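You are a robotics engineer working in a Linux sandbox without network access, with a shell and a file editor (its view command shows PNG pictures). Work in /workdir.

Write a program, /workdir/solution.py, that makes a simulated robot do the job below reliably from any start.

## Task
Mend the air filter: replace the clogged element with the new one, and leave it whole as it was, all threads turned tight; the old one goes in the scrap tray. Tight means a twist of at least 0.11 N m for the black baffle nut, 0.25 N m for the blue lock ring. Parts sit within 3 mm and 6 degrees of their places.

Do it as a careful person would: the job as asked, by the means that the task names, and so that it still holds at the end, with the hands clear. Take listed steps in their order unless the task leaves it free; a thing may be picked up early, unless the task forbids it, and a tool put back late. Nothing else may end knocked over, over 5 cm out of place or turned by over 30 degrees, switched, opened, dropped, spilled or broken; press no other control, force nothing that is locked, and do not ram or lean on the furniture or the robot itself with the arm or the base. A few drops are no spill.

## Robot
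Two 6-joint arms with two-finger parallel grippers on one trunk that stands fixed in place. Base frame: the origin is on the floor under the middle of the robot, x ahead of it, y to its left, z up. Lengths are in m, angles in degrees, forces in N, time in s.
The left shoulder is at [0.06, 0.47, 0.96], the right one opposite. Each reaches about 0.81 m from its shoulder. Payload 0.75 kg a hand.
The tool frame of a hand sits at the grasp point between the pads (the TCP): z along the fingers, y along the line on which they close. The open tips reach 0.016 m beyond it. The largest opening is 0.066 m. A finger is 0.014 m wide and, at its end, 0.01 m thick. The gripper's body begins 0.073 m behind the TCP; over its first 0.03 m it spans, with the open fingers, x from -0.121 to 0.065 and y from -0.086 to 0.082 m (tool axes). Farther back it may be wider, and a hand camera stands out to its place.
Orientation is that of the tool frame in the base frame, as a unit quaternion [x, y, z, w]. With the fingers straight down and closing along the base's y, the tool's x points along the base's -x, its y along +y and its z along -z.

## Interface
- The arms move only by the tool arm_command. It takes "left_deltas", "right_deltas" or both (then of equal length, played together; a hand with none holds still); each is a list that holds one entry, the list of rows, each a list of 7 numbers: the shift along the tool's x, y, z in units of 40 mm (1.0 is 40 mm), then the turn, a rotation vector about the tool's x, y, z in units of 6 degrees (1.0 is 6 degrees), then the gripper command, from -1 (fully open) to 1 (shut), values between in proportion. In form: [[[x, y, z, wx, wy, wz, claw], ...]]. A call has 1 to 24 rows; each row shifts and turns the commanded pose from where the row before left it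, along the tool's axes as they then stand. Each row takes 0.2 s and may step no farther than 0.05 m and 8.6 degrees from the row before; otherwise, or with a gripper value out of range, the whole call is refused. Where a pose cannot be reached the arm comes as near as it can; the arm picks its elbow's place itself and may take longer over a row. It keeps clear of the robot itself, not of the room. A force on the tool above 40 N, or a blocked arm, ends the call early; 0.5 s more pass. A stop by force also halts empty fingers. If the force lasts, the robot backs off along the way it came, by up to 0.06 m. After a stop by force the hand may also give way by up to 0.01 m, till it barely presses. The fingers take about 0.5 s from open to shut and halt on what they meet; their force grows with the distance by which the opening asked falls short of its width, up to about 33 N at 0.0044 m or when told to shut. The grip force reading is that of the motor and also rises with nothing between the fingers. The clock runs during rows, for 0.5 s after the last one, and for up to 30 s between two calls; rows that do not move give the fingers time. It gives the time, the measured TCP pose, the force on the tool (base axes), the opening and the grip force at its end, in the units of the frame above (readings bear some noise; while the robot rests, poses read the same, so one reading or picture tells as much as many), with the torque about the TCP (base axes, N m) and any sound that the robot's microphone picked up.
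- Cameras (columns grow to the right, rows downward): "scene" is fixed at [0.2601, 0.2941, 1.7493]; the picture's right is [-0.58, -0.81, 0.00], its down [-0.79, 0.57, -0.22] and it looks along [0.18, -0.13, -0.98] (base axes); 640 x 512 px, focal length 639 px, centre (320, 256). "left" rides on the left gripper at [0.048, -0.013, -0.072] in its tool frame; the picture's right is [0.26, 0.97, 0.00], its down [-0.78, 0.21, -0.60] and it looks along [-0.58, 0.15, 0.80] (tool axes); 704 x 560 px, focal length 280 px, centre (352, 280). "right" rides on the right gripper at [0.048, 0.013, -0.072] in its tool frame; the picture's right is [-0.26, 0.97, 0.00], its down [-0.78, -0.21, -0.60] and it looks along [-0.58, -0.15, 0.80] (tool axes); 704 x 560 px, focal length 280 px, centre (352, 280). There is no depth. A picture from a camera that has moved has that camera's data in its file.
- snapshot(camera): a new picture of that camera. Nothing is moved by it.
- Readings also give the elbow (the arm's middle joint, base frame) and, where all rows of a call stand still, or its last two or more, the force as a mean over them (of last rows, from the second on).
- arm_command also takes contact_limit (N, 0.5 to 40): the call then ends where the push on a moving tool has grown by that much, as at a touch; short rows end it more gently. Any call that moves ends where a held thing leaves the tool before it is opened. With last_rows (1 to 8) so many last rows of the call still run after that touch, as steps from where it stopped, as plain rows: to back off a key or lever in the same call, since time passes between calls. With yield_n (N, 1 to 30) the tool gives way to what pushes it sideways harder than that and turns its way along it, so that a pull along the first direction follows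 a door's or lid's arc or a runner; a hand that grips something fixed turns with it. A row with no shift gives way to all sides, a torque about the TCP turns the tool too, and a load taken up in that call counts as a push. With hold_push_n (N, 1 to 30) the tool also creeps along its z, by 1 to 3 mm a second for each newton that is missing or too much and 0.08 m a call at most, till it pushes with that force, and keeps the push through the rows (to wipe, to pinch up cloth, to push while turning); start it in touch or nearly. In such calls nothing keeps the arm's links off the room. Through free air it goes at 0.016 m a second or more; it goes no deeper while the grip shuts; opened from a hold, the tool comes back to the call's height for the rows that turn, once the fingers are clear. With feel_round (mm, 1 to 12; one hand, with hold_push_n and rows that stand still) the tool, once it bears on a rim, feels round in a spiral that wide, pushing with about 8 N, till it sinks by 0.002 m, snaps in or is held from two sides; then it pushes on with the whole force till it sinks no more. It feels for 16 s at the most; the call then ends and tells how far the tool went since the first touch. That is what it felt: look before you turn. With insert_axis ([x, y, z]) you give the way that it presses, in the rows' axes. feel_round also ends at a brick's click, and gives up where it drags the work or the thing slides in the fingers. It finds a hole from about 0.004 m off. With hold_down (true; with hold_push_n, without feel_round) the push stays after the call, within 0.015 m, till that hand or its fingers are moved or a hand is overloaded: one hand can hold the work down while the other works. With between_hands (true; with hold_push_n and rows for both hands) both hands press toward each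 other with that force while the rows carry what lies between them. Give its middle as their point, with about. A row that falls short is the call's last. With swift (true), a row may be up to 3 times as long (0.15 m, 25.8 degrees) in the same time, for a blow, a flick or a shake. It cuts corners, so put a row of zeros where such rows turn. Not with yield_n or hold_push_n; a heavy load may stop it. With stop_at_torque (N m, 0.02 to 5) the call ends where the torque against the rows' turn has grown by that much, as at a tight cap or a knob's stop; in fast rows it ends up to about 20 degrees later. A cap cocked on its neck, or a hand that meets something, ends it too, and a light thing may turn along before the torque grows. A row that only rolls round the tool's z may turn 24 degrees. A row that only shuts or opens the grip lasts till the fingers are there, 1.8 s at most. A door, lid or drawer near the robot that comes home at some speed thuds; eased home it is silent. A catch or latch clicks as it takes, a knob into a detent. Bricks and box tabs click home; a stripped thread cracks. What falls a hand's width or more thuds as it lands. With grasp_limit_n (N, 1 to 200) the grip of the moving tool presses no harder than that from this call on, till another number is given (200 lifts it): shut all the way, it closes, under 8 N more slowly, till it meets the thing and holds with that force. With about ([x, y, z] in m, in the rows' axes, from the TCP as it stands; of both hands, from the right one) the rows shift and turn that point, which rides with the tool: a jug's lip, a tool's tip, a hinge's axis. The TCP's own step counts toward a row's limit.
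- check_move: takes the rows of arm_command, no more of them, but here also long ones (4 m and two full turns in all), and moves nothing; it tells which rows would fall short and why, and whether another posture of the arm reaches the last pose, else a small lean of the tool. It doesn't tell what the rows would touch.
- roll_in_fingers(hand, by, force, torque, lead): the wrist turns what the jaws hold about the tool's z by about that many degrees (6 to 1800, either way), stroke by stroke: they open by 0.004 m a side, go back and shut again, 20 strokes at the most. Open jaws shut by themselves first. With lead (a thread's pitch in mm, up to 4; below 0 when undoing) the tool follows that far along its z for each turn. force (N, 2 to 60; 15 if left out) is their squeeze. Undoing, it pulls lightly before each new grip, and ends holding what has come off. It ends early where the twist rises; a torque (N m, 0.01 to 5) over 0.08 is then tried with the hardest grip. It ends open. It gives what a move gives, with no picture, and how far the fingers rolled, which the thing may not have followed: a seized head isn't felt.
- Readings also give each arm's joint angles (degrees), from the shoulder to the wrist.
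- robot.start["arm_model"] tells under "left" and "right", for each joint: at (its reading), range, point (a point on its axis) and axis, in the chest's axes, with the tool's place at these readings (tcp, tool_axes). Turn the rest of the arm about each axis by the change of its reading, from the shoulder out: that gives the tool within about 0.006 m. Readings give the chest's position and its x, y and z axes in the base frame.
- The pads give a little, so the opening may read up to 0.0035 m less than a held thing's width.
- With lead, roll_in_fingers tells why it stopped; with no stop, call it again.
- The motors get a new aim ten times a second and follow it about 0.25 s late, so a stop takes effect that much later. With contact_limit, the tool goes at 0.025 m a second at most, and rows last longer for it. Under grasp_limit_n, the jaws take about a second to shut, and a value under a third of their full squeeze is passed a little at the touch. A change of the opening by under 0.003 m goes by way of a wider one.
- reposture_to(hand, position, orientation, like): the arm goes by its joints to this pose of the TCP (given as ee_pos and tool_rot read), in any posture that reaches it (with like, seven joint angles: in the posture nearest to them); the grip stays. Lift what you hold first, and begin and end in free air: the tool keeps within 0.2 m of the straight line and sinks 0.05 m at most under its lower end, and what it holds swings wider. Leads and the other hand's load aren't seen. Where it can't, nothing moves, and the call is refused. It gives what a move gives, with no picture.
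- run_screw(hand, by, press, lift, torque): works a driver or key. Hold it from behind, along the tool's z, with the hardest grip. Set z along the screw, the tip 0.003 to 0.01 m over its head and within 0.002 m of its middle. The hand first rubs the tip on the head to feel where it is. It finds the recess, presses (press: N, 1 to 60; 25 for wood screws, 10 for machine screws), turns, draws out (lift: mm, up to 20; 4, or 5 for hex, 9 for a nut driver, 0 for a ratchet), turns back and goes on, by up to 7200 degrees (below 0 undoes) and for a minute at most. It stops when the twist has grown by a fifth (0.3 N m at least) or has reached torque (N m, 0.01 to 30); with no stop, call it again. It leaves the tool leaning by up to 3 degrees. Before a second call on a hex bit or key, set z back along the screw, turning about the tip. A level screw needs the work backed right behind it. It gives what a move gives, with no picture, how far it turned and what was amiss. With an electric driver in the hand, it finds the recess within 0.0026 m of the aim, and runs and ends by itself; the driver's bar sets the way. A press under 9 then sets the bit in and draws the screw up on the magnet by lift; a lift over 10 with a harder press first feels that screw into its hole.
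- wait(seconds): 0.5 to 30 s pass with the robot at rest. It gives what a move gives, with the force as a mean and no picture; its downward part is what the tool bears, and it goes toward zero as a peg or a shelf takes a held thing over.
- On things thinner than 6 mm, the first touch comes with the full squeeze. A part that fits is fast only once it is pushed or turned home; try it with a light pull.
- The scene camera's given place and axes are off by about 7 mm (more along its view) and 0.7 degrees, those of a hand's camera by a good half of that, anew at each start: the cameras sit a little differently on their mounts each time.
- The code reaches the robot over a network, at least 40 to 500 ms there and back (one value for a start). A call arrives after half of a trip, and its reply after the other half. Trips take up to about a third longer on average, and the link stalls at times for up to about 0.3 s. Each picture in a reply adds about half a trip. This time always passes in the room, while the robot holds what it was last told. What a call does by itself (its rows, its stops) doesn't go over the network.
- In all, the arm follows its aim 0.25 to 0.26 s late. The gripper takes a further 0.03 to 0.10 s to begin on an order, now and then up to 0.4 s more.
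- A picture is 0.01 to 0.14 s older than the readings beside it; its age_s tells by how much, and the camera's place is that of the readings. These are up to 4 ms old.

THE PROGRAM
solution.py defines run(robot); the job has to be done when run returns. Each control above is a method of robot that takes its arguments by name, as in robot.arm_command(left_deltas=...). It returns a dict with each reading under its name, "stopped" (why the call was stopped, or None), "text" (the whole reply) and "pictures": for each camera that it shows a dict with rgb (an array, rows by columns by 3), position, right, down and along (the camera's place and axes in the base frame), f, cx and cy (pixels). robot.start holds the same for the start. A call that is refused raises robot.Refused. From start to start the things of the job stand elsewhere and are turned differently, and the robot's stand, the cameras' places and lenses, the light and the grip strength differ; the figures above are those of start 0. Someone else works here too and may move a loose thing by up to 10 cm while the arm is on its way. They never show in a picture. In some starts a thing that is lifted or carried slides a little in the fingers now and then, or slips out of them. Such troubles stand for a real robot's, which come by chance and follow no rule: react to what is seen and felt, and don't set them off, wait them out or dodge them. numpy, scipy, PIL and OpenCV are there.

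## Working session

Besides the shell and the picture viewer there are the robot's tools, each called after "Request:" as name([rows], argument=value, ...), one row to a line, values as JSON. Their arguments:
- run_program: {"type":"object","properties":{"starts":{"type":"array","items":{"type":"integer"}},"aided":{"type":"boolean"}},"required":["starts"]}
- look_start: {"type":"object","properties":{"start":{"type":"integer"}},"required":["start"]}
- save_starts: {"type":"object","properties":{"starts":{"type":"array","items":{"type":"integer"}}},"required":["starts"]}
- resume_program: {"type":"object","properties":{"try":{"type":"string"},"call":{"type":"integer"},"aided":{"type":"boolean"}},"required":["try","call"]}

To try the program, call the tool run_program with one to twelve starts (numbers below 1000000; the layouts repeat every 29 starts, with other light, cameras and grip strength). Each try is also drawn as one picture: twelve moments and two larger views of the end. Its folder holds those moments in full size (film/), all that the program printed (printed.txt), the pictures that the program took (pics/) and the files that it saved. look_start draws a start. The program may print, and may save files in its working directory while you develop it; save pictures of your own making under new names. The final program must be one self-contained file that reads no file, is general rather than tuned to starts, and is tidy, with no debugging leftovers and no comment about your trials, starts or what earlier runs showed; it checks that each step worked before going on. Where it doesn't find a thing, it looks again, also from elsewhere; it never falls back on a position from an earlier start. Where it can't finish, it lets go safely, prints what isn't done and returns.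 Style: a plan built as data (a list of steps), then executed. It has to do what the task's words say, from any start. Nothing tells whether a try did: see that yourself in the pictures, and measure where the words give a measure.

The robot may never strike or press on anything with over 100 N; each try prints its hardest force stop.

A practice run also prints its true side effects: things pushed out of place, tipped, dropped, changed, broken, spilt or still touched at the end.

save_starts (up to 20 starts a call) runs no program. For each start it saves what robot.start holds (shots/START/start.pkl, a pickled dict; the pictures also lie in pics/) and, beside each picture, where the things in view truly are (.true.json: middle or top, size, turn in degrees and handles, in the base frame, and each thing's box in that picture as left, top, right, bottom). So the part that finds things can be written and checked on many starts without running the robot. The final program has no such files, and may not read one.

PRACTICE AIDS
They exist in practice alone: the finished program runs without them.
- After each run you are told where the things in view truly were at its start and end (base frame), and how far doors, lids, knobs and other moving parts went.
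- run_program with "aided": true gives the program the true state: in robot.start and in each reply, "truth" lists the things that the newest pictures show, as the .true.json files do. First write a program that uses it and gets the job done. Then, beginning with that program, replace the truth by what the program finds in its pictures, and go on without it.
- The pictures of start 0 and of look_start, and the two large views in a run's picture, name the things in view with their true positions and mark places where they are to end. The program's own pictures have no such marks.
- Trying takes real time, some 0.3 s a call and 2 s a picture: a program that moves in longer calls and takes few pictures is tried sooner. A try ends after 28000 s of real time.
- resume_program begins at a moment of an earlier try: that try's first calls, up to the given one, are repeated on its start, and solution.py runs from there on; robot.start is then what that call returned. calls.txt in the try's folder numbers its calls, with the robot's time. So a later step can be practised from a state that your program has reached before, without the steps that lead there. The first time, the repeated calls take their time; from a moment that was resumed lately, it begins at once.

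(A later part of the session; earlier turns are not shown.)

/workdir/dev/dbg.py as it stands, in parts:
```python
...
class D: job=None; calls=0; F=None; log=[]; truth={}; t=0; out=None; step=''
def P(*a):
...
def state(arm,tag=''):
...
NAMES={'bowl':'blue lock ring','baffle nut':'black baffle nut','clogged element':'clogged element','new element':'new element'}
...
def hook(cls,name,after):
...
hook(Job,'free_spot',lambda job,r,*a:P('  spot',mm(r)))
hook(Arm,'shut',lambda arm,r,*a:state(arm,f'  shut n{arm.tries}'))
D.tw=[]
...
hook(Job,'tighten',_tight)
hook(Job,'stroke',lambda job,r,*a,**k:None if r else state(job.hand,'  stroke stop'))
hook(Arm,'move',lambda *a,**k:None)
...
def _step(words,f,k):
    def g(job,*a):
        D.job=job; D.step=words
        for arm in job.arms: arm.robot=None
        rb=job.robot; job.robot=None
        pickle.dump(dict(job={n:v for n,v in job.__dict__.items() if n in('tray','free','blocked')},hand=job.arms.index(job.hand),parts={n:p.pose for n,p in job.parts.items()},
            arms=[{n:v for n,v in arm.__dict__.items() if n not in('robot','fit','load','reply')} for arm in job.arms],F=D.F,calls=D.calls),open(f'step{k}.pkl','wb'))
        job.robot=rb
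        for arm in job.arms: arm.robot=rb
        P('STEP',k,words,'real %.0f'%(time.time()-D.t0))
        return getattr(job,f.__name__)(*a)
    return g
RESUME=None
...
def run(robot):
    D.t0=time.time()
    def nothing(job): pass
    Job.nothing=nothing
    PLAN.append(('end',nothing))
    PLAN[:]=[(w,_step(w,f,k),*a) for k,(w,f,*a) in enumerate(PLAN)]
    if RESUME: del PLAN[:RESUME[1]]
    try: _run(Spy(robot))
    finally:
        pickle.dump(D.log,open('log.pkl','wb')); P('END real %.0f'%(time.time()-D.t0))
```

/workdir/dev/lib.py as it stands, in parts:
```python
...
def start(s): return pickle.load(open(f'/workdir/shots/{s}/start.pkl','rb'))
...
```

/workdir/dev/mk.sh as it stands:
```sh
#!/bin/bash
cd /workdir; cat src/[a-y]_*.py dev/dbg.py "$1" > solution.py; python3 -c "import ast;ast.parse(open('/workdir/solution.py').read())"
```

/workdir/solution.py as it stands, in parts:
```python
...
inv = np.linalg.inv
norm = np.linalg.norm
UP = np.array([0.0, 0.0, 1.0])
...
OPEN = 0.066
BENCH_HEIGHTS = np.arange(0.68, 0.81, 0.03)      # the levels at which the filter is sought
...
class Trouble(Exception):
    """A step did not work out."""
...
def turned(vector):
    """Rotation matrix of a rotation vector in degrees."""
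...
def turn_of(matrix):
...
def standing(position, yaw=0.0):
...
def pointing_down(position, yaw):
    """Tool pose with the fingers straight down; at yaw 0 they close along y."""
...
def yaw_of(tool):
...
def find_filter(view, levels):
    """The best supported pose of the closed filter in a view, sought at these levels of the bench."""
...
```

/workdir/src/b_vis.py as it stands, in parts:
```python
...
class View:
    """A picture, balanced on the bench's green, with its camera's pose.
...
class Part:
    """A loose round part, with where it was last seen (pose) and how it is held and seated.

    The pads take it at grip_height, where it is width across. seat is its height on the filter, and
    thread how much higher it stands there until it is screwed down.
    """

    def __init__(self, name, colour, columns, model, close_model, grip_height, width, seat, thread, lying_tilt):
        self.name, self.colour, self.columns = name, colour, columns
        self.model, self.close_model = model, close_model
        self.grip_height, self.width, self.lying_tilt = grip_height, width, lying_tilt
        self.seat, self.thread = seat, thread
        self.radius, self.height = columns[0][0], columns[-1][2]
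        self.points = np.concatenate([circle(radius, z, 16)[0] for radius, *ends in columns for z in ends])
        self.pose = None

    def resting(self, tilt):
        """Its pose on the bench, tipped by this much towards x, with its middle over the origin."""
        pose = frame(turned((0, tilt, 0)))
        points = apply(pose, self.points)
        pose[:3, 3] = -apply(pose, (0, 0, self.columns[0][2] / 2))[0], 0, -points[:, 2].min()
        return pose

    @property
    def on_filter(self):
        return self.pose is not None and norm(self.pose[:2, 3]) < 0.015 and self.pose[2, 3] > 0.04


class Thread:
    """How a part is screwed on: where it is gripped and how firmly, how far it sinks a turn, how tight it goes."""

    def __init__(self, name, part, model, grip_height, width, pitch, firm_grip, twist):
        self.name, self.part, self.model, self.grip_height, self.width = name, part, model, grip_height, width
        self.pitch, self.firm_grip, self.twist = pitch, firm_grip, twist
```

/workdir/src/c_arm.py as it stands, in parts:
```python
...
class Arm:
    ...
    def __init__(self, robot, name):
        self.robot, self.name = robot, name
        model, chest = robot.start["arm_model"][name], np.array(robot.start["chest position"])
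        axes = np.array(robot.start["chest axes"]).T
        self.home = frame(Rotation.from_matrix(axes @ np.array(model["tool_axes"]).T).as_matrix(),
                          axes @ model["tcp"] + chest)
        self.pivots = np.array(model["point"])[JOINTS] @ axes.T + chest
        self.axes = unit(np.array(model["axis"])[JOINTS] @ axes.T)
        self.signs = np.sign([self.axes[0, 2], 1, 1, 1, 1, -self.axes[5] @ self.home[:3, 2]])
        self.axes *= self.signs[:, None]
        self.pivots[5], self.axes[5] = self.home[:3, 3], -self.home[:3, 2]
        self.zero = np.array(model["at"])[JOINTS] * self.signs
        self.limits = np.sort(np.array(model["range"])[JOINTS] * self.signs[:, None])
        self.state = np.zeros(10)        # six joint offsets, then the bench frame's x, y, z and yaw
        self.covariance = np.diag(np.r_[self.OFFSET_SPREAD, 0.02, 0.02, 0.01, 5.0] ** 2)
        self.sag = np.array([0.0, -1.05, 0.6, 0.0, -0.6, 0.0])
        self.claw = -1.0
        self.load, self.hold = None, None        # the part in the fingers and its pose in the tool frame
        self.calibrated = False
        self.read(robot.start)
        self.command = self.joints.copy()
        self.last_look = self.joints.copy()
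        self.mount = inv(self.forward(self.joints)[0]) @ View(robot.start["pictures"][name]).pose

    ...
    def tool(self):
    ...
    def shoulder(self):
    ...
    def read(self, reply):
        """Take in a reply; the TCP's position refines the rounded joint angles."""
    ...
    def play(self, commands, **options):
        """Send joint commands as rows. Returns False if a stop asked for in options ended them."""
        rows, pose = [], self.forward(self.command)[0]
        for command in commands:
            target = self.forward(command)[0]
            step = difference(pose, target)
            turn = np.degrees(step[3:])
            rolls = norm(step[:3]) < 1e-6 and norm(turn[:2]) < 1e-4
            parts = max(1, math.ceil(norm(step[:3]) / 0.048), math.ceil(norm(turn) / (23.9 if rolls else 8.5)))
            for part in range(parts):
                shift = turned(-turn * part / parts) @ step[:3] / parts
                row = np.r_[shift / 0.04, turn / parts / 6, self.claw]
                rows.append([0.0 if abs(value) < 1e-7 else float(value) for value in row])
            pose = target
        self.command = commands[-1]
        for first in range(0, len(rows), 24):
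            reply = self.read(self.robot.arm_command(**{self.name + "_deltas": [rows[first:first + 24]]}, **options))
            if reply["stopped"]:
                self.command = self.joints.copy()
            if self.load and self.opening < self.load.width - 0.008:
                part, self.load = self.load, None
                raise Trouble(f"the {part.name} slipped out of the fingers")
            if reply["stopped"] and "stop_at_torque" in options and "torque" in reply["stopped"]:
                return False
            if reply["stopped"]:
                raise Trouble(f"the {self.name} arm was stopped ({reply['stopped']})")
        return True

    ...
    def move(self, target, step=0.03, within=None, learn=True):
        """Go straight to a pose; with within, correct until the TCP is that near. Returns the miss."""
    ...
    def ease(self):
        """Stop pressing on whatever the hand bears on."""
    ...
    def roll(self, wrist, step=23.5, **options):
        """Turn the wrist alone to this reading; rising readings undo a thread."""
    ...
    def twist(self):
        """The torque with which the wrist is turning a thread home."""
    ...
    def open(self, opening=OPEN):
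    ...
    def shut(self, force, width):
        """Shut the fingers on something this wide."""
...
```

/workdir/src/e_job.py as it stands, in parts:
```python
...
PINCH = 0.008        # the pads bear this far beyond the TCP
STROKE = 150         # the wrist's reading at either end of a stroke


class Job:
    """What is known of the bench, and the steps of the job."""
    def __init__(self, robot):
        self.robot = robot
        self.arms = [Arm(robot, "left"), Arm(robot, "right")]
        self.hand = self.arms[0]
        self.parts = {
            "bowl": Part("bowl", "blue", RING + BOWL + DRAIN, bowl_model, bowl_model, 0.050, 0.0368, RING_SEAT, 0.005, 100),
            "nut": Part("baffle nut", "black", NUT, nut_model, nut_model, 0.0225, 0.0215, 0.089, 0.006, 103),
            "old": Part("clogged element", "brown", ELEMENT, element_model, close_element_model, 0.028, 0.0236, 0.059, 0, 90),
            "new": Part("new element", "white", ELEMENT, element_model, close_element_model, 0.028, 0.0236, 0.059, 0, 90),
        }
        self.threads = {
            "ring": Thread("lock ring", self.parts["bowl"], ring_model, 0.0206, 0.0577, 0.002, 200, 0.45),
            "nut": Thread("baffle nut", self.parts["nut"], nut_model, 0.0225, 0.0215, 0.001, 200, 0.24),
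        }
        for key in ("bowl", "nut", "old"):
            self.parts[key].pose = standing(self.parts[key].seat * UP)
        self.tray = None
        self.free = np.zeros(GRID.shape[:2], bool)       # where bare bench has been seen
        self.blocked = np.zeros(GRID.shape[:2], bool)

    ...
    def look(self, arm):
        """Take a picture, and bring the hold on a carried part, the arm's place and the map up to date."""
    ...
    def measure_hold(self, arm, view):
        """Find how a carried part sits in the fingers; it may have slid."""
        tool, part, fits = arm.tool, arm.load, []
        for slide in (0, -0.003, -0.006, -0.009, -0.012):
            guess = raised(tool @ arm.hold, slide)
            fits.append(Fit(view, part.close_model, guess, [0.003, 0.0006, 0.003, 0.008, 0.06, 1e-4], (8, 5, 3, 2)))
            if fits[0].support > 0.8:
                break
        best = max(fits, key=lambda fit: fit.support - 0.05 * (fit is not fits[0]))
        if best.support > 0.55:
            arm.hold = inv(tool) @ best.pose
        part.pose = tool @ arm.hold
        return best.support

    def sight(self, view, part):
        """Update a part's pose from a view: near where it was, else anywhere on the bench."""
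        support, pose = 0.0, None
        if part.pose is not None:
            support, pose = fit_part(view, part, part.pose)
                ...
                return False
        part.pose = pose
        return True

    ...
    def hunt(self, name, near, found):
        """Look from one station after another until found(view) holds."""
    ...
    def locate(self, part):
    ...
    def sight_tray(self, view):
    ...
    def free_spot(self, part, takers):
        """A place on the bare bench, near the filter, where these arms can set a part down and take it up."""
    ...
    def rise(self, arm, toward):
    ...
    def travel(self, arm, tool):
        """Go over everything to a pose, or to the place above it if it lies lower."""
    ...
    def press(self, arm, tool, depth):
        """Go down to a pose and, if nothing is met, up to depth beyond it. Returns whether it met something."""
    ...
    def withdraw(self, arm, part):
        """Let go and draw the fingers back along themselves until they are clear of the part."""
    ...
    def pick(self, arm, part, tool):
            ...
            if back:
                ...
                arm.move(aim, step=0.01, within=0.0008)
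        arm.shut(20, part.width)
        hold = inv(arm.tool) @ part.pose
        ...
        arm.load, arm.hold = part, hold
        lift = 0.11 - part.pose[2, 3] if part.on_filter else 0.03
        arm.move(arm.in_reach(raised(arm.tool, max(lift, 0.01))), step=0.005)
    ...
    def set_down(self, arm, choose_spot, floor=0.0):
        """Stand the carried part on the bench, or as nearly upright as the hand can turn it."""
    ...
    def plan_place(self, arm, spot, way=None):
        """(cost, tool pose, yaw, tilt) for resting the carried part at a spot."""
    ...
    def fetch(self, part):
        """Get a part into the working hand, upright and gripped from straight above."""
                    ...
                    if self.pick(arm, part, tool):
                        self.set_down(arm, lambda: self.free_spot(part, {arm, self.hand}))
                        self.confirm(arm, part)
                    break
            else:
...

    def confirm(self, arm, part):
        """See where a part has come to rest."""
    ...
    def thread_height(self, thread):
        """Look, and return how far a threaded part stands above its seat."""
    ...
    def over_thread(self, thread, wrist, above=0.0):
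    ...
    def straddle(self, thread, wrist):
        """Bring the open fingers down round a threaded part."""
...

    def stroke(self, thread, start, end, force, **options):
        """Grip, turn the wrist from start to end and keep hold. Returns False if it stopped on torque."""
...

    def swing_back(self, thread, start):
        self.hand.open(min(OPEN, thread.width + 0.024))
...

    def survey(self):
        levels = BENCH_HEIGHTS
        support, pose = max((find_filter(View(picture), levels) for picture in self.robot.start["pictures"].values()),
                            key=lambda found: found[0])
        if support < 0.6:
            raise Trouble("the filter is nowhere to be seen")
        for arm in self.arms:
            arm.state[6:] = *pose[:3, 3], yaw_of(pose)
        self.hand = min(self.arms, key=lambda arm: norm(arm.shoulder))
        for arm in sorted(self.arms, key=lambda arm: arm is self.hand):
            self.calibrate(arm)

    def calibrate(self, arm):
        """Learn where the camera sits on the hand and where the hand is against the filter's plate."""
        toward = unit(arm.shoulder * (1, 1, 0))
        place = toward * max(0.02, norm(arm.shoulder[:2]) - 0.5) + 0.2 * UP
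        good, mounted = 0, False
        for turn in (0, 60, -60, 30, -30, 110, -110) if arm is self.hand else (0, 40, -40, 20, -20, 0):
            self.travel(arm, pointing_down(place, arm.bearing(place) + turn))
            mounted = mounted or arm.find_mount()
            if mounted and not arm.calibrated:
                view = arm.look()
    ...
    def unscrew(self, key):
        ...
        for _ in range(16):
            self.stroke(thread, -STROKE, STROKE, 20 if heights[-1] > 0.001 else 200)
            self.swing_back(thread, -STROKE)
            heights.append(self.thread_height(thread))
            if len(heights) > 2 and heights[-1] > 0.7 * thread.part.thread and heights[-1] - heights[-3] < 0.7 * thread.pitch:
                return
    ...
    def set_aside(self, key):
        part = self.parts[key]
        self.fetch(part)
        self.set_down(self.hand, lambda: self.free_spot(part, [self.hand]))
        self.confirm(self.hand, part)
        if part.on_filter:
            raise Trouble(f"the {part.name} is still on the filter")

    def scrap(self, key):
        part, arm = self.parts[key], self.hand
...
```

```bash
cd /workdir; sed -n '/STEP 9/,$p' runs/017_start15/dbg.txt | grep -v " shut n" | cut -c1-200
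```

```text
540/274 STEP 9 turn the baffle nut tight real 94
553/282   #10 height 6.0  TRUE [0.0, 0.0] foot 95 tilt 0 yaw 43.0
569/288   #11 height 5.2  TRUE [0.0, 0.0] foot 94 tilt 0 yaw 101.0
583/294   #12 height 4.2  TRUE [0.0, 0.0] foot 93 tilt 0 yaw 160.0
597/300   #13 height 3.2  TRUE [0.0, 0.0] foot 92 tilt 0 yaw -140.0
611/306   #14 height 2.4  TRUE [0.0, 0.0] foot 92 tilt 0 yaw -83.0
627/313   #15 height 1.6  TRUE [0.0, 0.0] foot 91 tilt 0 yaw -21.0
643/320   #16 height 0.8  TRUE [0.0, 0.0] foot 90 tilt 0 yaw 40.0
658/326   #17 height -0.4  TRUE [0.0, 0.0] foot 89 tilt 0 yaw 97.0
667/329   stroke stop l [-3.3, -1.3, 110.7] lean 0.5 q6 -90.4 lag [0.1, 1.0, 0.1, -0.5, 0.2, 0.1] op 22.3 9.6 Tz -0.13 stopped in row 13 (left hand): the torque grew by the amount asked; th
672/332   #18 height -0.3  TRUE [0.0, 0.0] foot 89 tilt 0 yaw 12.0
695/347   tighten True [0.19, 0.17, 0.16, 0.09, 0.02, 0.15, 0.25]
696/348 STEP 10 put the bowl and its ring back real 340
704/352   #19 jump [1.4, -2.5, -1.1] 0.86 119
704/352   #19 sight bowl True [-83.2, 106.0, 3.4] tilt 0.6  TRUE [-84.0, 107.0] foot 0 tilt 0 yaw -76.0
708/355   #20 sight bowl True [-83.0, 106.2, 2.6] tilt 0.9  TRUE [-84.0, 107.0] foot 0 tilt 0 yaw -76.0
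711/357   #21 sight bowl True [-83.4, 106.6, 1.9] tilt 1.6  TRUE [-84.0, 107.0] foot 0 tilt 0 yaw -76.0
728/367   #22 hold [-0.8, -0.2, 55.2] 1.4 s 0.93 at [-83.5, 106.3, 29.9] tilt 1.6  TRUE [-85.0, 107.0] foot 28 tilt 0 yaw -77.0
728/367  pick bowl left True [-83.2, 107.5, 49.5] yaw -15 lean 0
735/370   #23 hold [-1.1, -0.0, 57.0] 0.6 s 0.75 at [0.8, 3.4, 120.0] tilt 1.6  TRUE [0.0, 6.0] foot 119 tilt 3 yaw -110.0
735/370   #23 jump [0.4, 2.4, 0.0] 0.96 174
739/373   #24 hold [-1.0, 0.1, 57.0] 0.6 s 0.68 at [-0.2, 0.0, 111.1] tilt 0.2  TRUE [-1.0, 0.0] foot 111 tilt 1 yaw -110.0
742/375   #25 hold [-0.8, -0.6, 55.0] 1.5 s 0.75 at [0.1, -0.1, 91.1] tilt 0.7  TRUE [0.0, 0.0] foot 88 tilt 1 yaw -111.0
747/378   #26 hold [-0.4, -0.1, 56.8] 0.1 s 0.72 at [0.5, 0.7, 66.4] tilt 1.3  TRUE [1.0, 0.0] foot 64 tilt 2 yaw -111.0
761/385   press False aim [-0.1, 0.3, 111.2] l [0.5, 0.1, 106.2] lean 0.0 q6 3.4 lag [-0.0, 0.1, 0.2, 0.0, -0.2, -0.0] op 36.7 18.0 Tz -0.01 
767/389   #27 sight bowl True [-0.1, 0.5, 52.7] tilt 0.4  TRUE [0.0, 0.0] foot 54 tilt 0 yaw -111.0
767/389 STEP 11 turn the lock ring tight real 476
780/396   #30 height 5.2  TRUE [0.0, 0.0] foot 54 tilt 0 yaw -111.0
795/402   #31 height 4.2  TRUE [0.0, 0.0] foot 52 tilt 0 yaw -51.0
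813/410   #32 height 2.6  TRUE [0.0, 0.0] foot 51 tilt 0 yaw 6.0
829/417   #33 height 0.8  TRUE [0.0, 0.0] foot 49 tilt 0 yaw 64.0
834/420   stroke stop l [0.3, 0.0, 70.7] lean 0.1 q6 77.3 lag [-0.0, 0.3, 0.2, -0.1, -0.2, 1.3] op 57.5 9.1 Tz -0.19 stopped in row 5 (left hand): the torque grew by the amount asked; the
838/423   #34 height 0.9  TRUE [0.0, 0.0] foot 49 tilt 0 yaw 6.0
850/431   tighten True [0.46]
852/432 STEP 12 exp real 630
861/439 q6 151.2 lag -5.70 T [0.29, -0.38, 0.54] op 56.9 27.0 yaw 1.0
863/441 q6 149.4 lag -6.40 T [-0.27, -0.46, 0.74] op 56.9 26.9 yaw -1.0
865/443 q6 147.3 lag -6.80 T [0.29, 0.21, 0.87] op 56.9 27.0 yaw -3.0
866/445 q6 144.9 lag -6.90 T [-0.11, -0.03, 0.99] op 57.0 26.4 yaw -4.0
868/447 q6 142.2 lag -6.70 T [0.28, 0.16, 0.84] op 57.0 27.8 yaw -5.0
870/449 q6 139.1 lag -6.10 T [-0.24, 0.02, 0.76] op 57.6 26.4 yaw -5.0
872/451 q6 136.9 lag -6.40 T [0.2, 0.04, 0.72] op 57.6 27.2 yaw -5.0
874/453 q6 133.8 lag -5.80 T [0.18, 0.17, 0.62] op 57.6 26.9 yaw -5.0
876/455 q6 130.8 lag -5.30 T [-0.17, -0.06, 0.55] op 57.1 27.7 yaw -5.0
877/457 q6 128.0 lag -5.00 T [0.2, 0.27, 0.44] op 57.3 26.5 yaw -5.0
879/459 q6 125.4 lag -4.90 T [-0.21, -0.03, 0.38] op 56.7 26.9 yaw -5.0
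881/461 q6 123.2 lag -5.20 T [-0.14, -0.17, 0.46] op 56.6 26.2 yaw -5.0
883/463 q6 122.4 lag -6.90 T [-0.15, -0.03, 0.98] op 56.4 25.9 yaw -5.0
885/465 q6 120.7 lag -7.70 T [-0.15, -0.17, 1.12] op 56.4 26.2 yaw -6.0
887/467 q6 118.7 lag -8.20 T [0.35, 0.17, 1.24] op 56.4 26.1 yaw -7.0
889/469 q6 115.0 lag -7.00 T [0.28, 0.17, 1.0] op 57.0 27.4 yaw -8.0
890/471 q6 112.4 lag -6.90 T [0.03, 0.07, 1.01] op 57.2 26.5 yaw -8.0
892/473 q6 109.7 lag -6.70 T [0.02, 0.07, 0.87] op 57.4 27.0 yaw -8.0
894/475 q6 106.6 lag -6.10 T [0.21, 0.13, 0.72] op 57.6 27.5 yaw -8.0
896/477 q6 103.4 lag -5.40 T [0.1, 0.15, 0.47] op 56.7 26.7 yaw -8.0
898/479 q6 101.2 lag -5.70 T [0.14, 0.13, 0.5] op 56.6 26.0 yaw -8.0
900/481 q6 98.9 lag -5.90 T [0.22, 0.21, 0.62] op 55.9 25.9 yaw -8.0
902/483 q6 96.4 lag -5.90 T [0.04, -0.28, 0.64] op 56.1 25.9 yaw -8.0
903/485 q6 94.5 lag -6.50 T [0.25, 0.23, 0.81] op 56.1 25.4 yaw -8.0
905/487 q6 89.7 lag -4.20 T [0.29, 0.34, 0.24] op 54.9 22.0 yaw -9.0
908/489 q6 87.4 lag -4.40 T [0.38, 0.32, 0.31] op 53.9 25.6 yaw -9.0
909/491 q6 85.5 lag -5.00 T [0.35, 0.29, 0.47] op 52.9 23.0 yaw -9.0
911/493 q6 83.2 lag -5.20 T [0.55, 0.31, 0.49] op 52.6 21.8 yaw -9.0
914/495 q6 80.8 lag -5.30 T [0.43, 0.15, 0.57] op 51.9 25.3 yaw -9.0
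916/497 q6 77.3 lag -4.30 T [0.26, 0.13, 0.22] op 50.4 25.7 yaw -9.0
916/497 {'name': 'blue lock ring', 'centre': [0.415, 0.08, 0.797], 'size': [0.058, 0.057, 0.017], 'yaw': -9.0, 'tilt': 0, 'foot_top_z': [0.789, 0.806]}
926/501 STEP 13 end real 843
926/501 END real 843
```

```bash
cd /workdir; python3 - <<'E'
s=open('src/b_vis.py').read()
s=s.replace("grip_height, width, seat, thread, lying_tilt):","grip_height, width, seat, slack, lying_tilt):").replace("self.seat, self.thread = seat, thread","self.seat, self.slack = seat, slack")
s=s.replace("    thread how much higher it stands","    slack how much higher it stands")
s=s[:s.index('class Thread:')]+'''class Thread:
    """How a part is screwed on: where it is gripped, how far it sinks a turn and in all, how tight it is turned."""

    def __init__(self, name, part, model, grip_height, width, pitch, length, twist):
        self.name, self.part, self.model, self.grip_height, self.width = name, part, model, grip_height, width
        self.pitch, self.length, self.twist = pitch, length, twist
'''
open('src/b_vis.py','w').write(s)

s=open('src/e_job.py').read()
s=s.replace('RING_SEAT, 0.005, 100)','RING_SEAT, 0, 100)')
s=s.replace('0.0577, 0.002, 200, 0.45)','0.0577, 0.002, 0.005, 0.5)').replace('0.0215, 0.001, 200, 0.24)','0.0215, 0.001, 0.006, 0.24)')
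s=s.replace('0.7 * thread.part.thread','0.7 * thread.length')
s=s.replace("for slide in (0, -0.003, -0.006, -0.009, -0.012):","for slide in (0, -0.003, 0.003, -0.006, 0.006, -0.009, -0.012):")
a=s.index("    def stroke(self"); b=s.index("    def swing_back")
s=s[:a]+'''    def grip_thread(self, thread, wrist, force):
        self.hand.move(self.over_thread(thread, wrist), step=0.005, within=0.0008)
        self.hand.shut(force, thread.width)

'''+s[b:]
s=s.replace('''            self.stroke(thread, -STROKE, STROKE, 20 if heights[-1] > 0.001 else 200)
''','''            self.grip_thread(thread, -STROKE, FIRM if heights[-1] > 0.6 * thread.pitch else HARDEST)
            self.hand.roll(STROKE)
''')
s=s.replace("arm.shut(20, part.width)","arm.shut(FIRM, part.width)")
s=s.replace("STROKE = 150         # the wrist's reading at either end of a stroke","STROKE = 150         # the wrist's reading at either end of a stroke\nLIGHT, FIRM, HARDEST = 10, 20, 200       # grips")
a=s.index("    def survey(self)"); b=s.index("    def calibrate")
s=s[:a]+'''    def survey(self):
        """Find the filter: in the first pictures, else with each hand held out in one direction after another."""
        stations = [(arm, bearing) for bearing in (0, 35, -35) for arm in self.arms]
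        views = [View(picture) for picture in self.robot.start["pictures"].values()]
        while not any(arm.state[6:].any() for arm in self.arms):
            support, pose = max((find_filter(view, BENCH_HEIGHTS) for view in views), key=lambda found: found[0])
            if support > 0.6:
                for arm in self.arms:
                    arm.state[6:] = *pose[:3, 3], yaw_of(pose)
            elif stations:
                arm, bearing = stations.pop(0)
                heading = bearing - 30 * np.sign(arm.shoulder[1])
                arm.move(pointing_down(arm.shoulder + turned((0, 0, heading)) @ (0.4, 0, 0.08), heading))
                views = [arm.look(), View(self.robot.snapshot(camera="scene")["pictures"]["scene"])]
            else:
                raise Trouble("the filter is nowhere to be seen")
        self.hand = min(self.arms, key=lambda arm: norm(arm.shoulder))
        for arm in sorted(self.arms, key=lambda arm: arm is self.hand):
            self.calibrate(arm)

'''+s[b:]
s=s[:s.index('    def scrap(self, key):')]+'''    def in_tray(self, part):
        return not part.on_filter and norm(part.pose[:2, 3] - self.tray[:2]) < 0.045

    def scrap(self, key):
        part, arm = self.parts[key], self.hand
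        if arm.load is part or not self.in_tray(part):
            self.fetch(part)
            self.travel(arm, self.plan_place(arm, self.tray)[1])
            if not self.sight_tray(self.look(arm)):
                self.hunt("scrap tray", self.tray, self.sight_tray)
            self.set_down(arm, lambda: self.tray, floor=0.004)
        self.travel(arm, pointing_down(self.tray + 0.17 * UP, yaw_of(arm.tool)))
        self.sight_tray(self.look(arm))
        self.confirm(arm, part)
        if not self.in_tray(part):
            raise Trouble(f"the {part.name} is not in the scrap tray")

    def mount(self, key):
        """Lower a part over the filter's stud until it bears, and let go only if it has gone all the way."""
        part, arm = self.parts[key], self.hand
        self.fetch(part)
        rest = part.seat + part.slack

        def at(height, nudge=(0, 0)):
            spin = turn_of((pointing_down((0, 0, 0), arm.bearing((0, 0))) @ arm.hold)[:3, :3])[2]
            return standing((*nudge, height), spin) @ inv(arm.hold)

        self.travel(arm, at(OVER_STUD))
        for nudge in ((0, 0), (0.0012, 0), (-0.0012, 0), (0, 0.0012), (0, -0.0012)):
            for height in np.linspace(OVER_STUD, rest + 0.013, 2 + (rest < 0.08)):
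                self.look(arm)
                arm.move(at(height, nudge), step=0.006, within=0.0007)
            self.look(arm)
            arm.move(at(height, nudge), within=0.0007)
            self.press(arm, at(rest, nudge), 0.003)
            self.look(arm)
            if part.pose[2, 3] < rest + 0.004:
                break
            arm.move(at(OVER_STUD), step=0.006)
        else:
            raise Trouble(f"the {part.name} does not go down onto its seat")
        self.withdraw(arm, part)
        self.confirm(arm, part)
        if norm(part.pose[:2, 3]) > 0.003 or not -0.006 < part.pose[2, 3] - rest < 0.004 + 0.005 * (key == "bowl"):
            raise Trouble(f"the {part.name} does not sit in its place")

    def tighten(self, thread):
        """Turn a seated part on in small steps and let go. Returns whether the twist was reached."""
        arm, most = self.hand, 0.0
        self.grip_thread(thread, STROKE, HARDEST)
        for count in range(30):
            arm.roll(arm.command[5] - 2.5)
            most = max(most, arm.twist())
            if most >= thread.twist or (count > 8 and most < 0.1):
                break
        self.swing_back(thread, STROKE)
        return most >= thread.twist

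    def screw_tight(self, key):
        thread = self.threads[key]
        self.straddle(thread, STROKE)
        heights = [self.thread_height(thread)]
        while len(heights) < 6 or heights[-6] - heights[-1] > thread.pitch:
            self.grip_thread(thread, STROKE, LIGHT)
            free = self.hand.roll(-STROKE, stop_at_torque=0.1)
            self.swing_back(thread, STROKE)
            heights.append(self.thread_height(thread))
            stalled = not free or heights[-2] - heights[-1] < 0.4 * thread.pitch
            if stalled and heights[-1] < 0.0018 and self.tighten(thread):
                return
        raise Trouble(f"the {thread.name} does not run home on its thread")

    def clear_hands(self):
        for arm in self.arms:
            self.rest(arm)

    # -------- when a step goes wrong

    def recover(self):
        """Stop pressing, get the hands up and find again whatever has fallen."""
        for arm in self.arms:
            arm.ease()
            if not arm.load:
                arm.open(OPEN)
            if arm.calibrated:
                self.rise(arm, arm.tool)
        for arm in self.arms:
            if arm.load and arm is not self.hand:
                self.put_by(arm)
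        for part in self.parts.values():
            if part.fallen:
                self.locate(part)

    def let_go(self):
        """Stand whatever is still held on the bench and take the hands away."""
        for arm in self.arms:
            if arm.load:
                self.put_by(arm)
            arm.open(OPEN)
        if self.hand.calibrated:
            self.clear_hands()
'''
s=s.replace("""                        self.set_down(arm, lambda: self.free_spot(part, {arm, self.hand}))
                        self.confirm(arm, part)
""","""                        self.put_by(arm)
""")
s=s.replace("""        self.set_down(self.hand, lambda: self.free_spot(part, [self.hand]))
        self.confirm(self.hand, part)
        if part.on_filter:""","""        self.put_by(self.hand)
        if part.on_filter:""")
s=s.replace("""        part = self.parts[key]
        self.fetch(part)
        self.put_by(self.hand)
""","""        part = self.parts[key]
        if part.on_filter or self.hand.load is part:
            self.fetch(part)
            self.put_by(self.hand)
""")
s=s.replace('''    def confirm(self, arm, part):''','''    def put_by(self, arm):
        """Set the carried part down on a free spot that the working hand reaches."""
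        part = arm.load
        self.set_down(arm, lambda: self.free_spot(part, {arm, self.hand}))
        self.confirm(arm, part)

    def confirm(self, arm, part):''')
s=s.replace("        part.pose = pose\n        return True","        part.pose, part.fallen = pose, False\n        return True")
s=s.replace("STROKE = 150 ","OVER_STUD = 0.112    # a part held this high clears the filter's stud\nSTROKE = 150 ")
s=s.replace("lift = 0.11 - part.pose[2, 3]","lift = OVER_STUD - part.pose[2, 3]")
open('src/e_job.py','w').write(s)

s=open('src/b_vis.py').read()
s=s.replace("        self.pose = None\n","        self.pose, self.fallen = None, False\n")
open('src/b_vis.py','w').write(s)
s=open('src/c_arm.py').read()
s=s.replace("""                part, self.load = self.load, None
""","""                part, self.load = self.load, None
                part.pose, part.fallen = standing(self.tool[:3, 3] * (1, 1, 0)), True
""")
s=s.replace("self.calibrated = False\n","self.calibrated = self.placed = False\n")
open('src/c_arm.py','w').write(s)

open('src/f_run.py','w').write('''

# ---------------------------------------------------------------- the plan

ATTEMPTS = 5

# Each step: its words, what is done, and what is done first when it has to be tried again.
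PLAN = [
    ("find the filter", (Job.survey,), []),
    ("find the scrap tray and the new element", (Job.find_the_rest,), []),
    ("unscrew the lock ring", (Job.unscrew, "ring"), []),
    ("set the bowl and its ring aside", (Job.set_aside, "bowl"), []),
    ("unscrew the baffle nut", (Job.unscrew, "nut"), []),
    ("set the baffle nut aside", (Job.set_aside, "nut"), []),
    ("put the clogged element in the scrap tray", (Job.scrap, "old"), []),
    ("put the new element on the filter", (Job.mount, "new"), []),
    ("put the baffle nut on the stud", (Job.mount, "nut"), []),
    ("turn the baffle nut tight", (Job.screw_tight, "nut"), [(Job.unscrew, "nut"), (Job.mount, "nut")]),
    ("put the bowl and its ring back", (Job.mount, "bowl"), []),
    ("turn the lock ring tight", (Job.screw_tight, "ring"), [(Job.unscrew, "ring"), (Job.mount, "bowl")]),
    ("take the hands clear", (Job.clear_hands,), []),
]


def carry_out(job, words, action, repair):
    """Do one step, recovering and trying again where it goes wrong. Returns whether it was done."""
    actions = [action]
    for _ in range(ATTEMPTS):
        try:
            for method, *arguments in actions:
                method(job, *arguments)
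            return True
        except (Trouble, job.robot.Refused) as trouble:
            print(f"Trying to {words}: {trouble}.")
            actions = [(Job.recover,), *repair, action]
    return False


def run(robot):
    job = Job(robot)
    for number, step in enumerate(PLAN):
        if not carry_out(job, *step):
            carry_out(job, "let go", (Job.let_go,), [])
            print("Not done:", "; ".join(words for words, *_ in PLAN[number:]) + ".")
            return
    print("The filter is mended and the clogged element is in the scrap tray.")
''')

s=open('dev/dbg.py').read()
s=s.replace("hook(Job,'stroke',lambda job,r,*a,**k:None if r else state(job.hand,'  stroke stop'))","hook(Arm,'roll',lambda arm,r,*a,**k:None if r else state(arm,'  stroke stop'))\nhook(Job,'recover',lambda job,r:P(' recovered'))")
s=s.replace("hook(Arm,'shut',lambda arm,r,*a:state(arm,f'  shut n{arm.tries}'))","hook(Arm,'shut',lambda arm,r,*a:state(arm,f'   shut n{arm.tries}'))")
s=s.replace("""        return getattr(job,f.__name__)(*a)
""","""        try: return getattr(job,f.__name__)(*a)
        except Trouble as e:
            if not getattr(e,'told',0): P('TROUBLE',e)
            raise
""")
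s=s.replace("PLAN.append(('end',nothing))","PLAN.append(('end',(nothing,),[]))")
s=s.replace("PLAN[:]=[(w,_step(w,f,k),*a) for k,(w,f,*a) in enumerate(PLAN)]","PLAN[:]=[(w,(_step(w,f,k),*a),rep) for k,(w,(f,*a),rep) in enumerate(PLAN)]")
s=s.replace("open(f'step{k}.pkl','wb'))","open(f'step{k}.pkl' if not os.path.exists(f'step{k}.pkl') else f'step{k}_{D.calls}.pkl','wb'))")
s=s.replace("    if RESUME: del PLAN[:RESUME[1]]","    if RESUME: del PLAN[:int(str(RESUME[1]).split('_')[0])]")
s=s.replace("pickle.dump(D.log,open('log.pkl','wb')); P('END","pickle.dump(D.log,open('log.pkl','wb')); P({n:(t['centre'],t['tilt']) for n,t in D.truth.items() if n in NAMES.values()}); P('END")
open('dev/dbg.py','w').write(s)
E
echo > dev/x0.py; dev/mk.sh dev/x0.py; python3 -m pyflakes solution.py 2>&1 | head; python3 -c "exec(open('/workdir/solution.py').read())"
```

```text
python3.13: No module named pyflakes
```

Request:
run_program(starts=[0,1,2,3,12,14], aided=true)

```text
start 0: the program ran to its end; ended at 657 s after 343 calls; force stops 0; side effects: none; picture: runs/018_start0/film.png
truly, at the start (base frame, m): yellow swirl ring middle [0.515, 0.13, 0.796], turned -90.0 degrees; new element middle [0.45, -0.128, 0.755], turned -66.0 degrees; clear filter bowl middle [0.515, 0.13, 0.831], turned -90.0 degrees; black baffle nut middle [0.515, 0.13, 0.836], turned -90.0 degrees; blue lock ring middle [0.515, 0.13, 0.797], turned -90.0 degrees; clogged element middle [0.515, 0.13, 0.814], turned -90.0 degrees; filter scrap top [0.526, 0.359, 0.744], turned -104.0 degrees; scrap tray middle [0.526, 0.359, 0.754], turned -104.0 degrees; leaflet middle [0.757, 0.22, 0.873], turned -106.0 degrees
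truly, at the end (base frame, m): yellow swirl ring middle [0.515, 0.13, 0.796], turned -90.0 degrees; new element middle [0.515, 0.13, 0.814], turned -103.0 degrees; clear filter bowl middle [0.434, 0.256, 0.779], turned -59.0 degrees; black baffle nut middle [0.798, -0.029, 0.747], turned 42.0 degrees; blue lock ring middle [0.433, 0.257, 0.748], turned -5.0 degrees; clogged element middle [0.528, 0.357, 0.759], turned -45.0 degrees; filter scrap top [0.527, 0.359, 0.744], turned -104.0 degrees; green abrasive flap middle [0.481, -0.444, 0.766], turned 0.0 degrees; blue abrasive flap middle [0.481, -0.49, 0.766], turned 0.0 degrees; red abrasive flap middle [0.481, -0.536, 0.766], turned 0.0 degrees; scrap tray middle [0.527, 0.359, 0.754], turned -104.0 degrees; blue abrasive flap middle [0.545, -0.444, 0.766], turned 0.0 degrees; red abrasive flap middle [0.545, -0.49, 0.766], turned 0.0 degrees; green abrasive flap middle [0.545, -0.536, 0.766], turned 0.0 degrees; cream flap holder middle [0.545, -0.49, 0.747], turned -90.0 degrees; red abrasive flap middle [0.609, -0.444, 0.766], turned 0.0 degrees
Trying to put the baffle nut on the stud: the baffle nut does not sit in its place.
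Trying to put the baffle nut on the stud: neither hand can reach the baffle nut.
Trying to put the baffle nut on the stud: neither hand can reach the baffle nut.
Trying to put the baffle nut on the stud: neither hand can reach the baffle nut.
Trying to put the baffle nut on the stud: neither hand can reach the baffle nut.
Not done: put the baffle nut on the stud; turn the baffle nut tight; put the bowl and its ring back; turn the lock ring tight; take the hands clear; end.

start 1: the program ran to its end; ended at 910 s after 318 calls; force stops 0; side effects: none; picture: runs/018_start1/film.png
truly, at the start (base frame, m): yellow swirl ring middle [0.415, 0.08, 0.796], turned -90.0 degrees; new element middle [0.521, -0.148, 0.755], turned -175.0 degrees; clear filter bowl middle [0.415, 0.08, 0.831], turned -90.0 degrees; black baffle nut middle [0.415, 0.08, 0.836], turned -90.0 degrees; blue lock ring middle [0.415, 0.08, 0.797], turned -90.0 degrees; clogged element middle [0.415, 0.08, 0.814], turned -90.0 degrees; filter scrap top [0.378, 0.295, 0.744], turned -73.0 degrees; scrap tray middle [0.378, 0.295, 0.754], turned -73.0 degrees; leaflet middle [0.659, 0.03, 0.873], turned -89.0 degrees
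truly, at the end (base frame, m): clear filter bowl middle [0.416, 0.082, 0.835], turned -98.0 degrees; black baffle nut middle [0.415, 0.08, 0.836], turned -90.0 degrees; blue lock ring middle [0.415, 0.08, 0.802], turned -47.0 degrees; clogged element middle [0.415, 0.08, 0.814], turned -90.0 degrees; filter scrap top [0.378, 0.295, 0.744], turned -73.0 degrees; green abrasive flap middle [0.381, -0.494, 0.766], turned 0.0 degrees; blue abrasive flap middle [0.445, -0.494, 0.766], turned 0.0 degrees; blue abrasive flap middle [0.381, -0.54, 0.766], turned 0.0 degrees; scrap tray middle [0.378, 0.295, 0.754], turned -73.0 degrees; red abrasive flap middle [0.445, -0.54, 0.766], turned 0.0 degrees; red abrasive flap middle [0.509, -0.494, 0.766], turned 0.0 degrees; red abrasive flap middle [0.381, -0.586, 0.766], turned 0.0 degrees; cream flap holder middle [0.445, -0.54, 0.747], turned -90.0 degrees; green abrasive flap middle [0.445, -0.586, 0.766], turned 0.0 degrees; blue abrasive flap middle [0.509, -0.54, 0.766], turned 0.0 degrees; green abrasive flap middle [0.509, -0.586, 0.766], turned 0.0 degrees
Trying to set the bowl and its ring aside: the bowl slipped out of the fingers.
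Trying to set the bowl and its ring aside: the bowl is nowhere to be seen.
Trying to set the bowl and its ring aside: the bowl is nowhere to be seen.
Trying to set the bowl and its ring aside: the bowl is nowhere to be seen.
Trying to set the bowl and its ring aside: the bowl is nowhere to be seen.
Not done: set the bowl and its ring aside; unscrew the baffle nut; set the baffle nut aside; put the clogged element in the scrap tray; put the new element on the filter; put the baffle nut on the stud; turn the baffle nut tight; put the bowl and its ring back; turn the lock ring tight; take the hands clear; end.

start 2: the program ran to its end; ended at 1478 s after 690 calls; force stops 0; side effects: none; picture: runs/018_start2/film.png
truly, at the start (base frame, m): yellow swirl ring middle [0.465, 0.08, 0.796], turned -90.0 degrees; new element middle [0.349, 0.185, 0.755], turned -29.0 degrees; clear filter bowl middle [0.465, 0.08, 0.831], turned -90.0 degrees; black baffle nut middle [0.465, 0.08, 0.836], turned -90.0 degrees; blue lock ring middle [0.465, 0.08, 0.797], turned -90.0 degrees; clogged element middle [0.465, 0.08, 0.814], turned -90.0 degrees; filter scrap top [0.407, 0.304, 0.744], turned -105.0 degrees; scrap tray middle [0.407, 0.304, 0.754], turned -105.0 degrees
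truly, at the end (base frame, m): new element middle [0.465, 0.08, 0.814], turned -73.0 degrees; clear filter bowl middle [0.465, 0.079, 0.831], turned -94.0 degrees; black baffle nut middle [0.465, 0.08, 0.836], turned 136.0 degrees; blue lock ring middle [0.465, 0.08, 0.802], turned -36.0 degrees; clogged element middle [0.407, 0.302, 0.759], turned -75.0 degrees; filter scrap top [0.407, 0.304, 0.744], turned -105.0 degrees; green abrasive flap middle [0.431, -0.494, 0.766], turned 0.0 degrees; blue abrasive flap middle [0.431, -0.54, 0.766], turned 0.0 degrees; scrap tray middle [0.407, 0.304, 0.754], turned -105.0 degrees; blue abrasive flap middle [0.495, -0.494, 0.766], turned 0.0 degrees; red abrasive flap middle [0.495, -0.54, 0.766], turned 0.0 degrees; red abrasive flap middle [0.431, -0.586, 0.766], turned 0.0 degrees; cream flap holder middle [0.495, -0.54, 0.747], turned -90.0 degrees; red abrasive flap middle [0.559, -0.494, 0.766], turned 0.0 degrees; green abrasive flap middle [0.495, -0.586, 0.766], turned 0.0 degrees; blue abrasive flap middle [0.559, -0.54, 0.766], turned 0.0 degrees
Trying to put the bowl and its ring back: the bowl slipped out of the fingers.
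Trying to put the bowl and its ring back: the bowl is nowhere to be seen.
Trying to put the bowl and its ring back: the bowl is nowhere to be seen.
Trying to put the bowl and its ring back: the bowl is nowhere to be seen.
Trying to put the bowl and its ring back: the bowl is nowhere to be seen.
Not done: put the bowl and its ring back; turn the lock ring tight; take the hands clear; end.

start 3: the program ran to its end; ended at 999 s after 396 calls; force stops 0; side effects: none; picture: runs/018_start3/film.png
truly, at the start (base frame, m): yellow swirl ring middle [0.465, 0.13, 0.796], turned -90.0 degrees; new element middle [0.353, -0.074, 0.755], turned -121.0 degrees; clear filter bowl middle [0.465, 0.13, 0.831], turned -90.0 degrees; black baffle nut middle [0.465, 0.13, 0.836], turned -90.0 degrees; blue lock ring middle [0.465, 0.13, 0.797], turned -90.0 degrees; clogged element middle [0.465, 0.13, 0.814], turned -90.0 degrees; filter scrap top [0.371, 0.384, 0.744], turned -84.0 degrees; scrap tray middle [0.371, 0.384, 0.754], turned -84.0 degrees
truly, at the end (base frame, m): yellow swirl ring middle [0.465, 0.13, 0.796], turned -88.0 degrees; new element middle [0.353, -0.074, 0.755], turned -121.0 degrees; clear filter bowl middle [0.561, 0.236, 0.779], turned 180.0 degrees; black baffle nut middle [0.387, 0.247, 0.747], turned -7.0 degrees; blue lock ring middle [0.56, 0.236, 0.748], turned -131.0 degrees; green abrasive flap middle [0.431, -0.444, 0.766], turned 0.0 degrees; scrap tray middle [0.371, 0.384, 0.754], turned -84.0 degrees; blue abrasive flap middle [0.431, -0.49, 0.766], turned 0.0 degrees; blue abrasive flap middle [0.495, -0.444, 0.766], turned 0.0 degrees; red abrasive flap middle [0.431, -0.536, 0.766], turned 0.0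 degrees; red abrasive flap middle [0.495, -0.49, 0.766], turned 0.0 degrees; green abrasive flap middle [0.495, -0.536, 0.766], turned 0.0 degrees; cream flap holder middle [0.495, -0.49, 0.747], turned -90.0 degrees; red abrasive flap middle [0.559, -0.444, 0.766], turned 0.0 degrees; blue abrasive flap middle [0.559, -0.49, 0.766], turned 0.0 degrees; green abrasive flap middle [0.559, -0.536, 0.766], turned 0.0 degrees
Trying to put the new element on the filter: the new element could not be taken up.
Trying to put the new element on the filter: neither hand can reach the new element.
Trying to put the new element on the filter: neither hand can reach the new element.
Trying to put the new element on the filter: neither hand can reach the new element.
Trying to put the new element on the filter: neither hand can reach the new element.
Not done: put the new element on the filter; put the baffle nut on the stud; turn the baffle nut tight; put the bowl and its ring back; turn the lock ring tight; take the hands clear; end.

start 12: the program ran to its end; ended at 2075 s after 907 calls; force stops 0; side effects: none; picture: runs/018_start12/film.png
truly, at the start (base frame, m): yellow swirl ring middle [0.315, 0.08, 0.796], turned -90.0 degrees; new element middle [0.407, 0.06, 0.755], turned 43.0 degrees; clear filter bowl middle [0.315, 0.08, 0.831], turned -90.0 degrees; black baffle nut middle [0.315, 0.08, 0.836], turned -90.0 degrees; blue lock ring middle [0.315, 0.08, 0.797], turned -90.0 degrees; clogged element middle [0.315, 0.08, 0.814], turned -90.0 degrees; filter scrap top [0.376, 0.272, 0.744], turned -70.0 degrees; leaflet middle [0.642, -0.049, 0.873], turned -108.0 degrees; scrap tray middle [0.376, 0.272, 0.754], turned -70.0 degrees
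truly, at the end (base frame, m): yellow swirl ring middle [0.315, 0.079, 0.796], turned -90.0 degrees; new element middle [0.315, 0.08, 0.814], turned -43.0 degrees; clear filter bowl middle [0.315, 0.08, 0.831], turned -85.0 degrees; black baffle nut middle [0.315, 0.08, 0.836], turned 5.0 degrees; blue lock ring middle [0.315, 0.08, 0.802], turned -31.0 degrees; clogged element middle [0.378, 0.268, 0.759], turned -60.0 degrees; filter scrap top [0.376, 0.272, 0.744], turned -70.0 degrees; blue abrasive flap middle [0.345, -0.494, 0.766], turned 0.0 degrees; red abrasive flap middle [0.409, -0.494, 0.766], turned 0.0 degrees; green abrasive flap middle [0.281, -0.494, 0.766], turned 0.0 degrees; red abrasive flap middle [0.345, -0.54, 0.766], turned 0.0 degrees; blue abrasive flap middle [0.409, -0.54, 0.766], turned 0.0 degrees; blue abrasive flap middle [0.281, -0.54, 0.766], turned 0.0 degrees; scrap tray middle [0.376, 0.272, 0.754], turned -70.0 degrees; cream flap holder middle [0.345, -0.54, 0.747], turned -90.0 degrees; green abrasive flap middle [0.345, -0.586, 0.766], turned 0.0 degrees
Trying to put the bowl and its ring back: the bowl slipped out of the fingers.
Trying to put the bowl and its ring back: the bowl is nowhere to be seen.
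Trying to put the bowl and its ring back: the bowl is nowhere to be seen.
Trying to put the bowl and its ring back: the bowl is nowhere to be seen.
Trying to put the bowl and its ring back: the bowl is nowhere to be seen.
Not done: put the bowl and its ring back; turn the lock ring tight; take the hands clear; end.

start 14: the program ran to its end; ended at 1073 s after 599 calls; force stops 0; side effects: none; picture: runs/018_start14/film.png
truly, at the start (base frame, m): yellow swirl ring middle [0.415, 0.13, 0.796], turned -90.0 degrees; new element middle [0.375, 0.04, 0.755], turned 125.0 degrees; clear filter bowl middle [0.415, 0.13, 0.831], turned -90.0 degrees; black baffle nut middle [0.415, 0.13, 0.836], turned -90.0 degrees; blue lock ring middle [0.415, 0.13, 0.797], turned -90.0 degrees; clogged element middle [0.415, 0.13, 0.814], turned -90.0 degrees; filter scrap top [0.497, 0.355, 0.744], turned -97.0 degrees; scrap tray middle [0.497, 0.355, 0.754], turned -97.0 degrees
truly, at the end (base frame, m): yellow swirl ring middle [0.415, 0.13, 0.796], turned -90.0 degrees; new element middle [0.375, 0.04, 0.755], turned 125.0 degrees; clear filter bowl middle [0.538, 0.182, 0.779], turned -121.0 degrees; black baffle nut middle [0.341, 0.258, 0.747], turned 72.0 degrees; blue lock ring middle [0.539, 0.182, 0.748], turned -72.0 degrees; clogged element middle [0.497, 0.352, 0.759], turned -60.0 degrees; filter scrap top [0.497, 0.355, 0.744], turned -97.0 degrees; green abrasive flap middle [0.381, -0.444, 0.766], turned 0.0 degrees; blue abrasive flap middle [0.381, -0.49, 0.766], turned 0.0 degrees; blue abrasive flap middle [0.445, -0.444, 0.766], turned 0.0 degrees; red abrasive flap middle [0.445, -0.49, 0.766], turned 0.0 degrees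; red abrasive flap middle [0.381, -0.536, 0.766], turned 0.0 degrees; green abrasive flap middle [0.445, -0.536, 0.766], turned 0.0 degrees; red abrasive flap middle [0.509, -0.444, 0.766], turned 0.0 degrees; cream flap holder middle [0.445, -0.49, 0.747], turned -90.0 degrees; blue abrasive flap middle [0.509, -0.49, 0.766], turned 0.0 degrees
Trying to put the new element on the filter: the new element could not be taken up.
Trying to put the new element on the filter: the new element could not be taken up.
Trying to put the new element on the filter: the new element could not be taken up.
Trying to put the new element on the filter: the new element could not be taken up.
Trying to put the new element on the filter: the new element could not be taken up.
Not done: put the new element on the filter; put the baffle nut on the stud; turn the baffle nut tight; put the bowl and its ring back; turn the lock ring tight; take the hands clear; end.
```

```bash
cd /workdir; sed -n '/STEP 8/,$p' runs/018_start0/dbg.txt | grep -v " shut n" | cut -c1-170 | head -32
```

```text
552/288 STEP 8 put the baffle nut on the stud real 786
559/292   #70 sight baffle nut True [-97.9, -83.3, 3.4] tilt 0.6  TRUE [-98.0, -84.0] foot 0 tilt 0 yaw 132.0
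564/295   #71 sight baffle nut True [-98.1, -83.6, 2.1] tilt 0.8  TRUE [-98.0, -84.0] foot 0 tilt 0 yaw 132.0
570/299   #72 sight baffle nut True [-98.2, -83.9, 1.7] tilt 0.8  TRUE [-98.0, -84.0] foot 0 tilt 0 yaw 132.0
576/302   #73 hold [-1.0, 0.0, 23.9] 0.1 s 1.00 at [-98.2, -81.7, 30.5] tilt 0.8  TRUE [-98.0, -82.0] foot 29 tilt 1 yaw 132.0
576/302  pick baffle nut left True [-98.1, -83.7, 24.4] yaw -0 lean 0
582/305   #74 hold [-1.2, 0.1, 24.1] 0.2 s 0.80 at [0.2, 1.6, 124.9] tilt 0.3  TRUE [0.0, 2.0] foot 124 tilt 1 yaw 95.0
586/308   #75 hold [-1.1, 0.1, 24.1] -0.1 s 0.82 at [0.0, -0.2, 112.8] tilt 0.1  TRUE [0.0, -1.0] foot 112 tilt 1 yaw 95.0
592/312   #76 hold [-1.1, 0.1, 24.2] -0.1 s 0.92 at [-0.3, -0.3, 108.8] tilt 0.1  TRUE [0.0, 0.0] foot 108 tilt 1 yaw 95.0
597/314   press True aim [-0.8, 0.9, 119.2] l [2.1, -0.7, 121.3] lean 1.3 q6 0.7 lag [-0.1, 0.2, 0.8, -0.1, -0.2, -0.0] op 21.7 17.7 Tz 0.02 
597/315   #77 hold [1.3, 0.1, 24.1] -12.9 s 0.98 at [1.2, -0.4, 97.3] tilt 12.1  TRUE [2.0, -1.0] foot 93 tilt 12 yaw 98.0
602/319   #78 sight baffle nut False [1.2, -0.4, 97.3] tilt 12.1  TRUE [283.0, -159.0] foot 0 tilt 180 yaw 42.0
607/321   #79 sight baffle nut True [-17.0, -16.5, 12.2] tilt 106.0  TRUE [283.0, -159.0] foot 0 tilt 180 yaw 42.0
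607/321 TROUBLE the baffle nut does not sit in its place
613/325  recovered
613/325 STEP 8 put the baffle nut on the stud real 872
620/328   #80 sight baffle nut True [298.1, -162.1, -4.0] tilt 0.2  TRUE [283.0, -159.0] foot 0 tilt 180 yaw 42.0
620/328  pick baffle nut left False [-31.6, -16.8, 17.3] yaw 1 lean 46
620/328 TROUBLE neither hand can reach the baffle nut
631/332  recovered
631/332 STEP 8 put the baffle nut on the stud real 897
631/332 TROUBLE neither hand can reach the baffle nut
639/336  recovered
639/336 STEP 8 put the baffle nut on the stud real 908
639/336 TROUBLE neither hand can reach the baffle nut
646/340  recovered
646/340 STEP 8 put the baffle nut on the stud real 918
646/340 TROUBLE neither hand can reach the baffle nut
657/343 {'new element': ([0.515, 0.13, 0.814], 0), 'black baffle nut': ([0.798, -0.029, 0.747], 180), 'blue lock ring': ([0.433, 0.257, 0.748], 0), 'clogged element': ([0
657/343 END real 933
```

```bash
cd /workdir; python3 dev/show.py runs/018_start0/log.pkl 3 1.0 150,150,560,480 75 76 77 78 79 80; sed -n 312,320p runs/018_start0/calls.txt; cat runs/018_start0/printed.txt | head -3
```

```text
312 592.4 s snapshot
313 594.5 s arm_command
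314 597.2 s arm_command
315 597.5 s snapshot
316 599.0 s arm_command
317 600.2 s arm_command
318 602.4 s arm_command
319 602.6 s snapshot
320 606.9 s arm_command
Trying to put the baffle nut on the stud: the baffle nut does not sit in its place.
Trying to put the baffle nut on the stud: neither hand can reach the baffle nut.
Trying to put the baffle nut on the stud: neither hand can reach the baffle nut.
```

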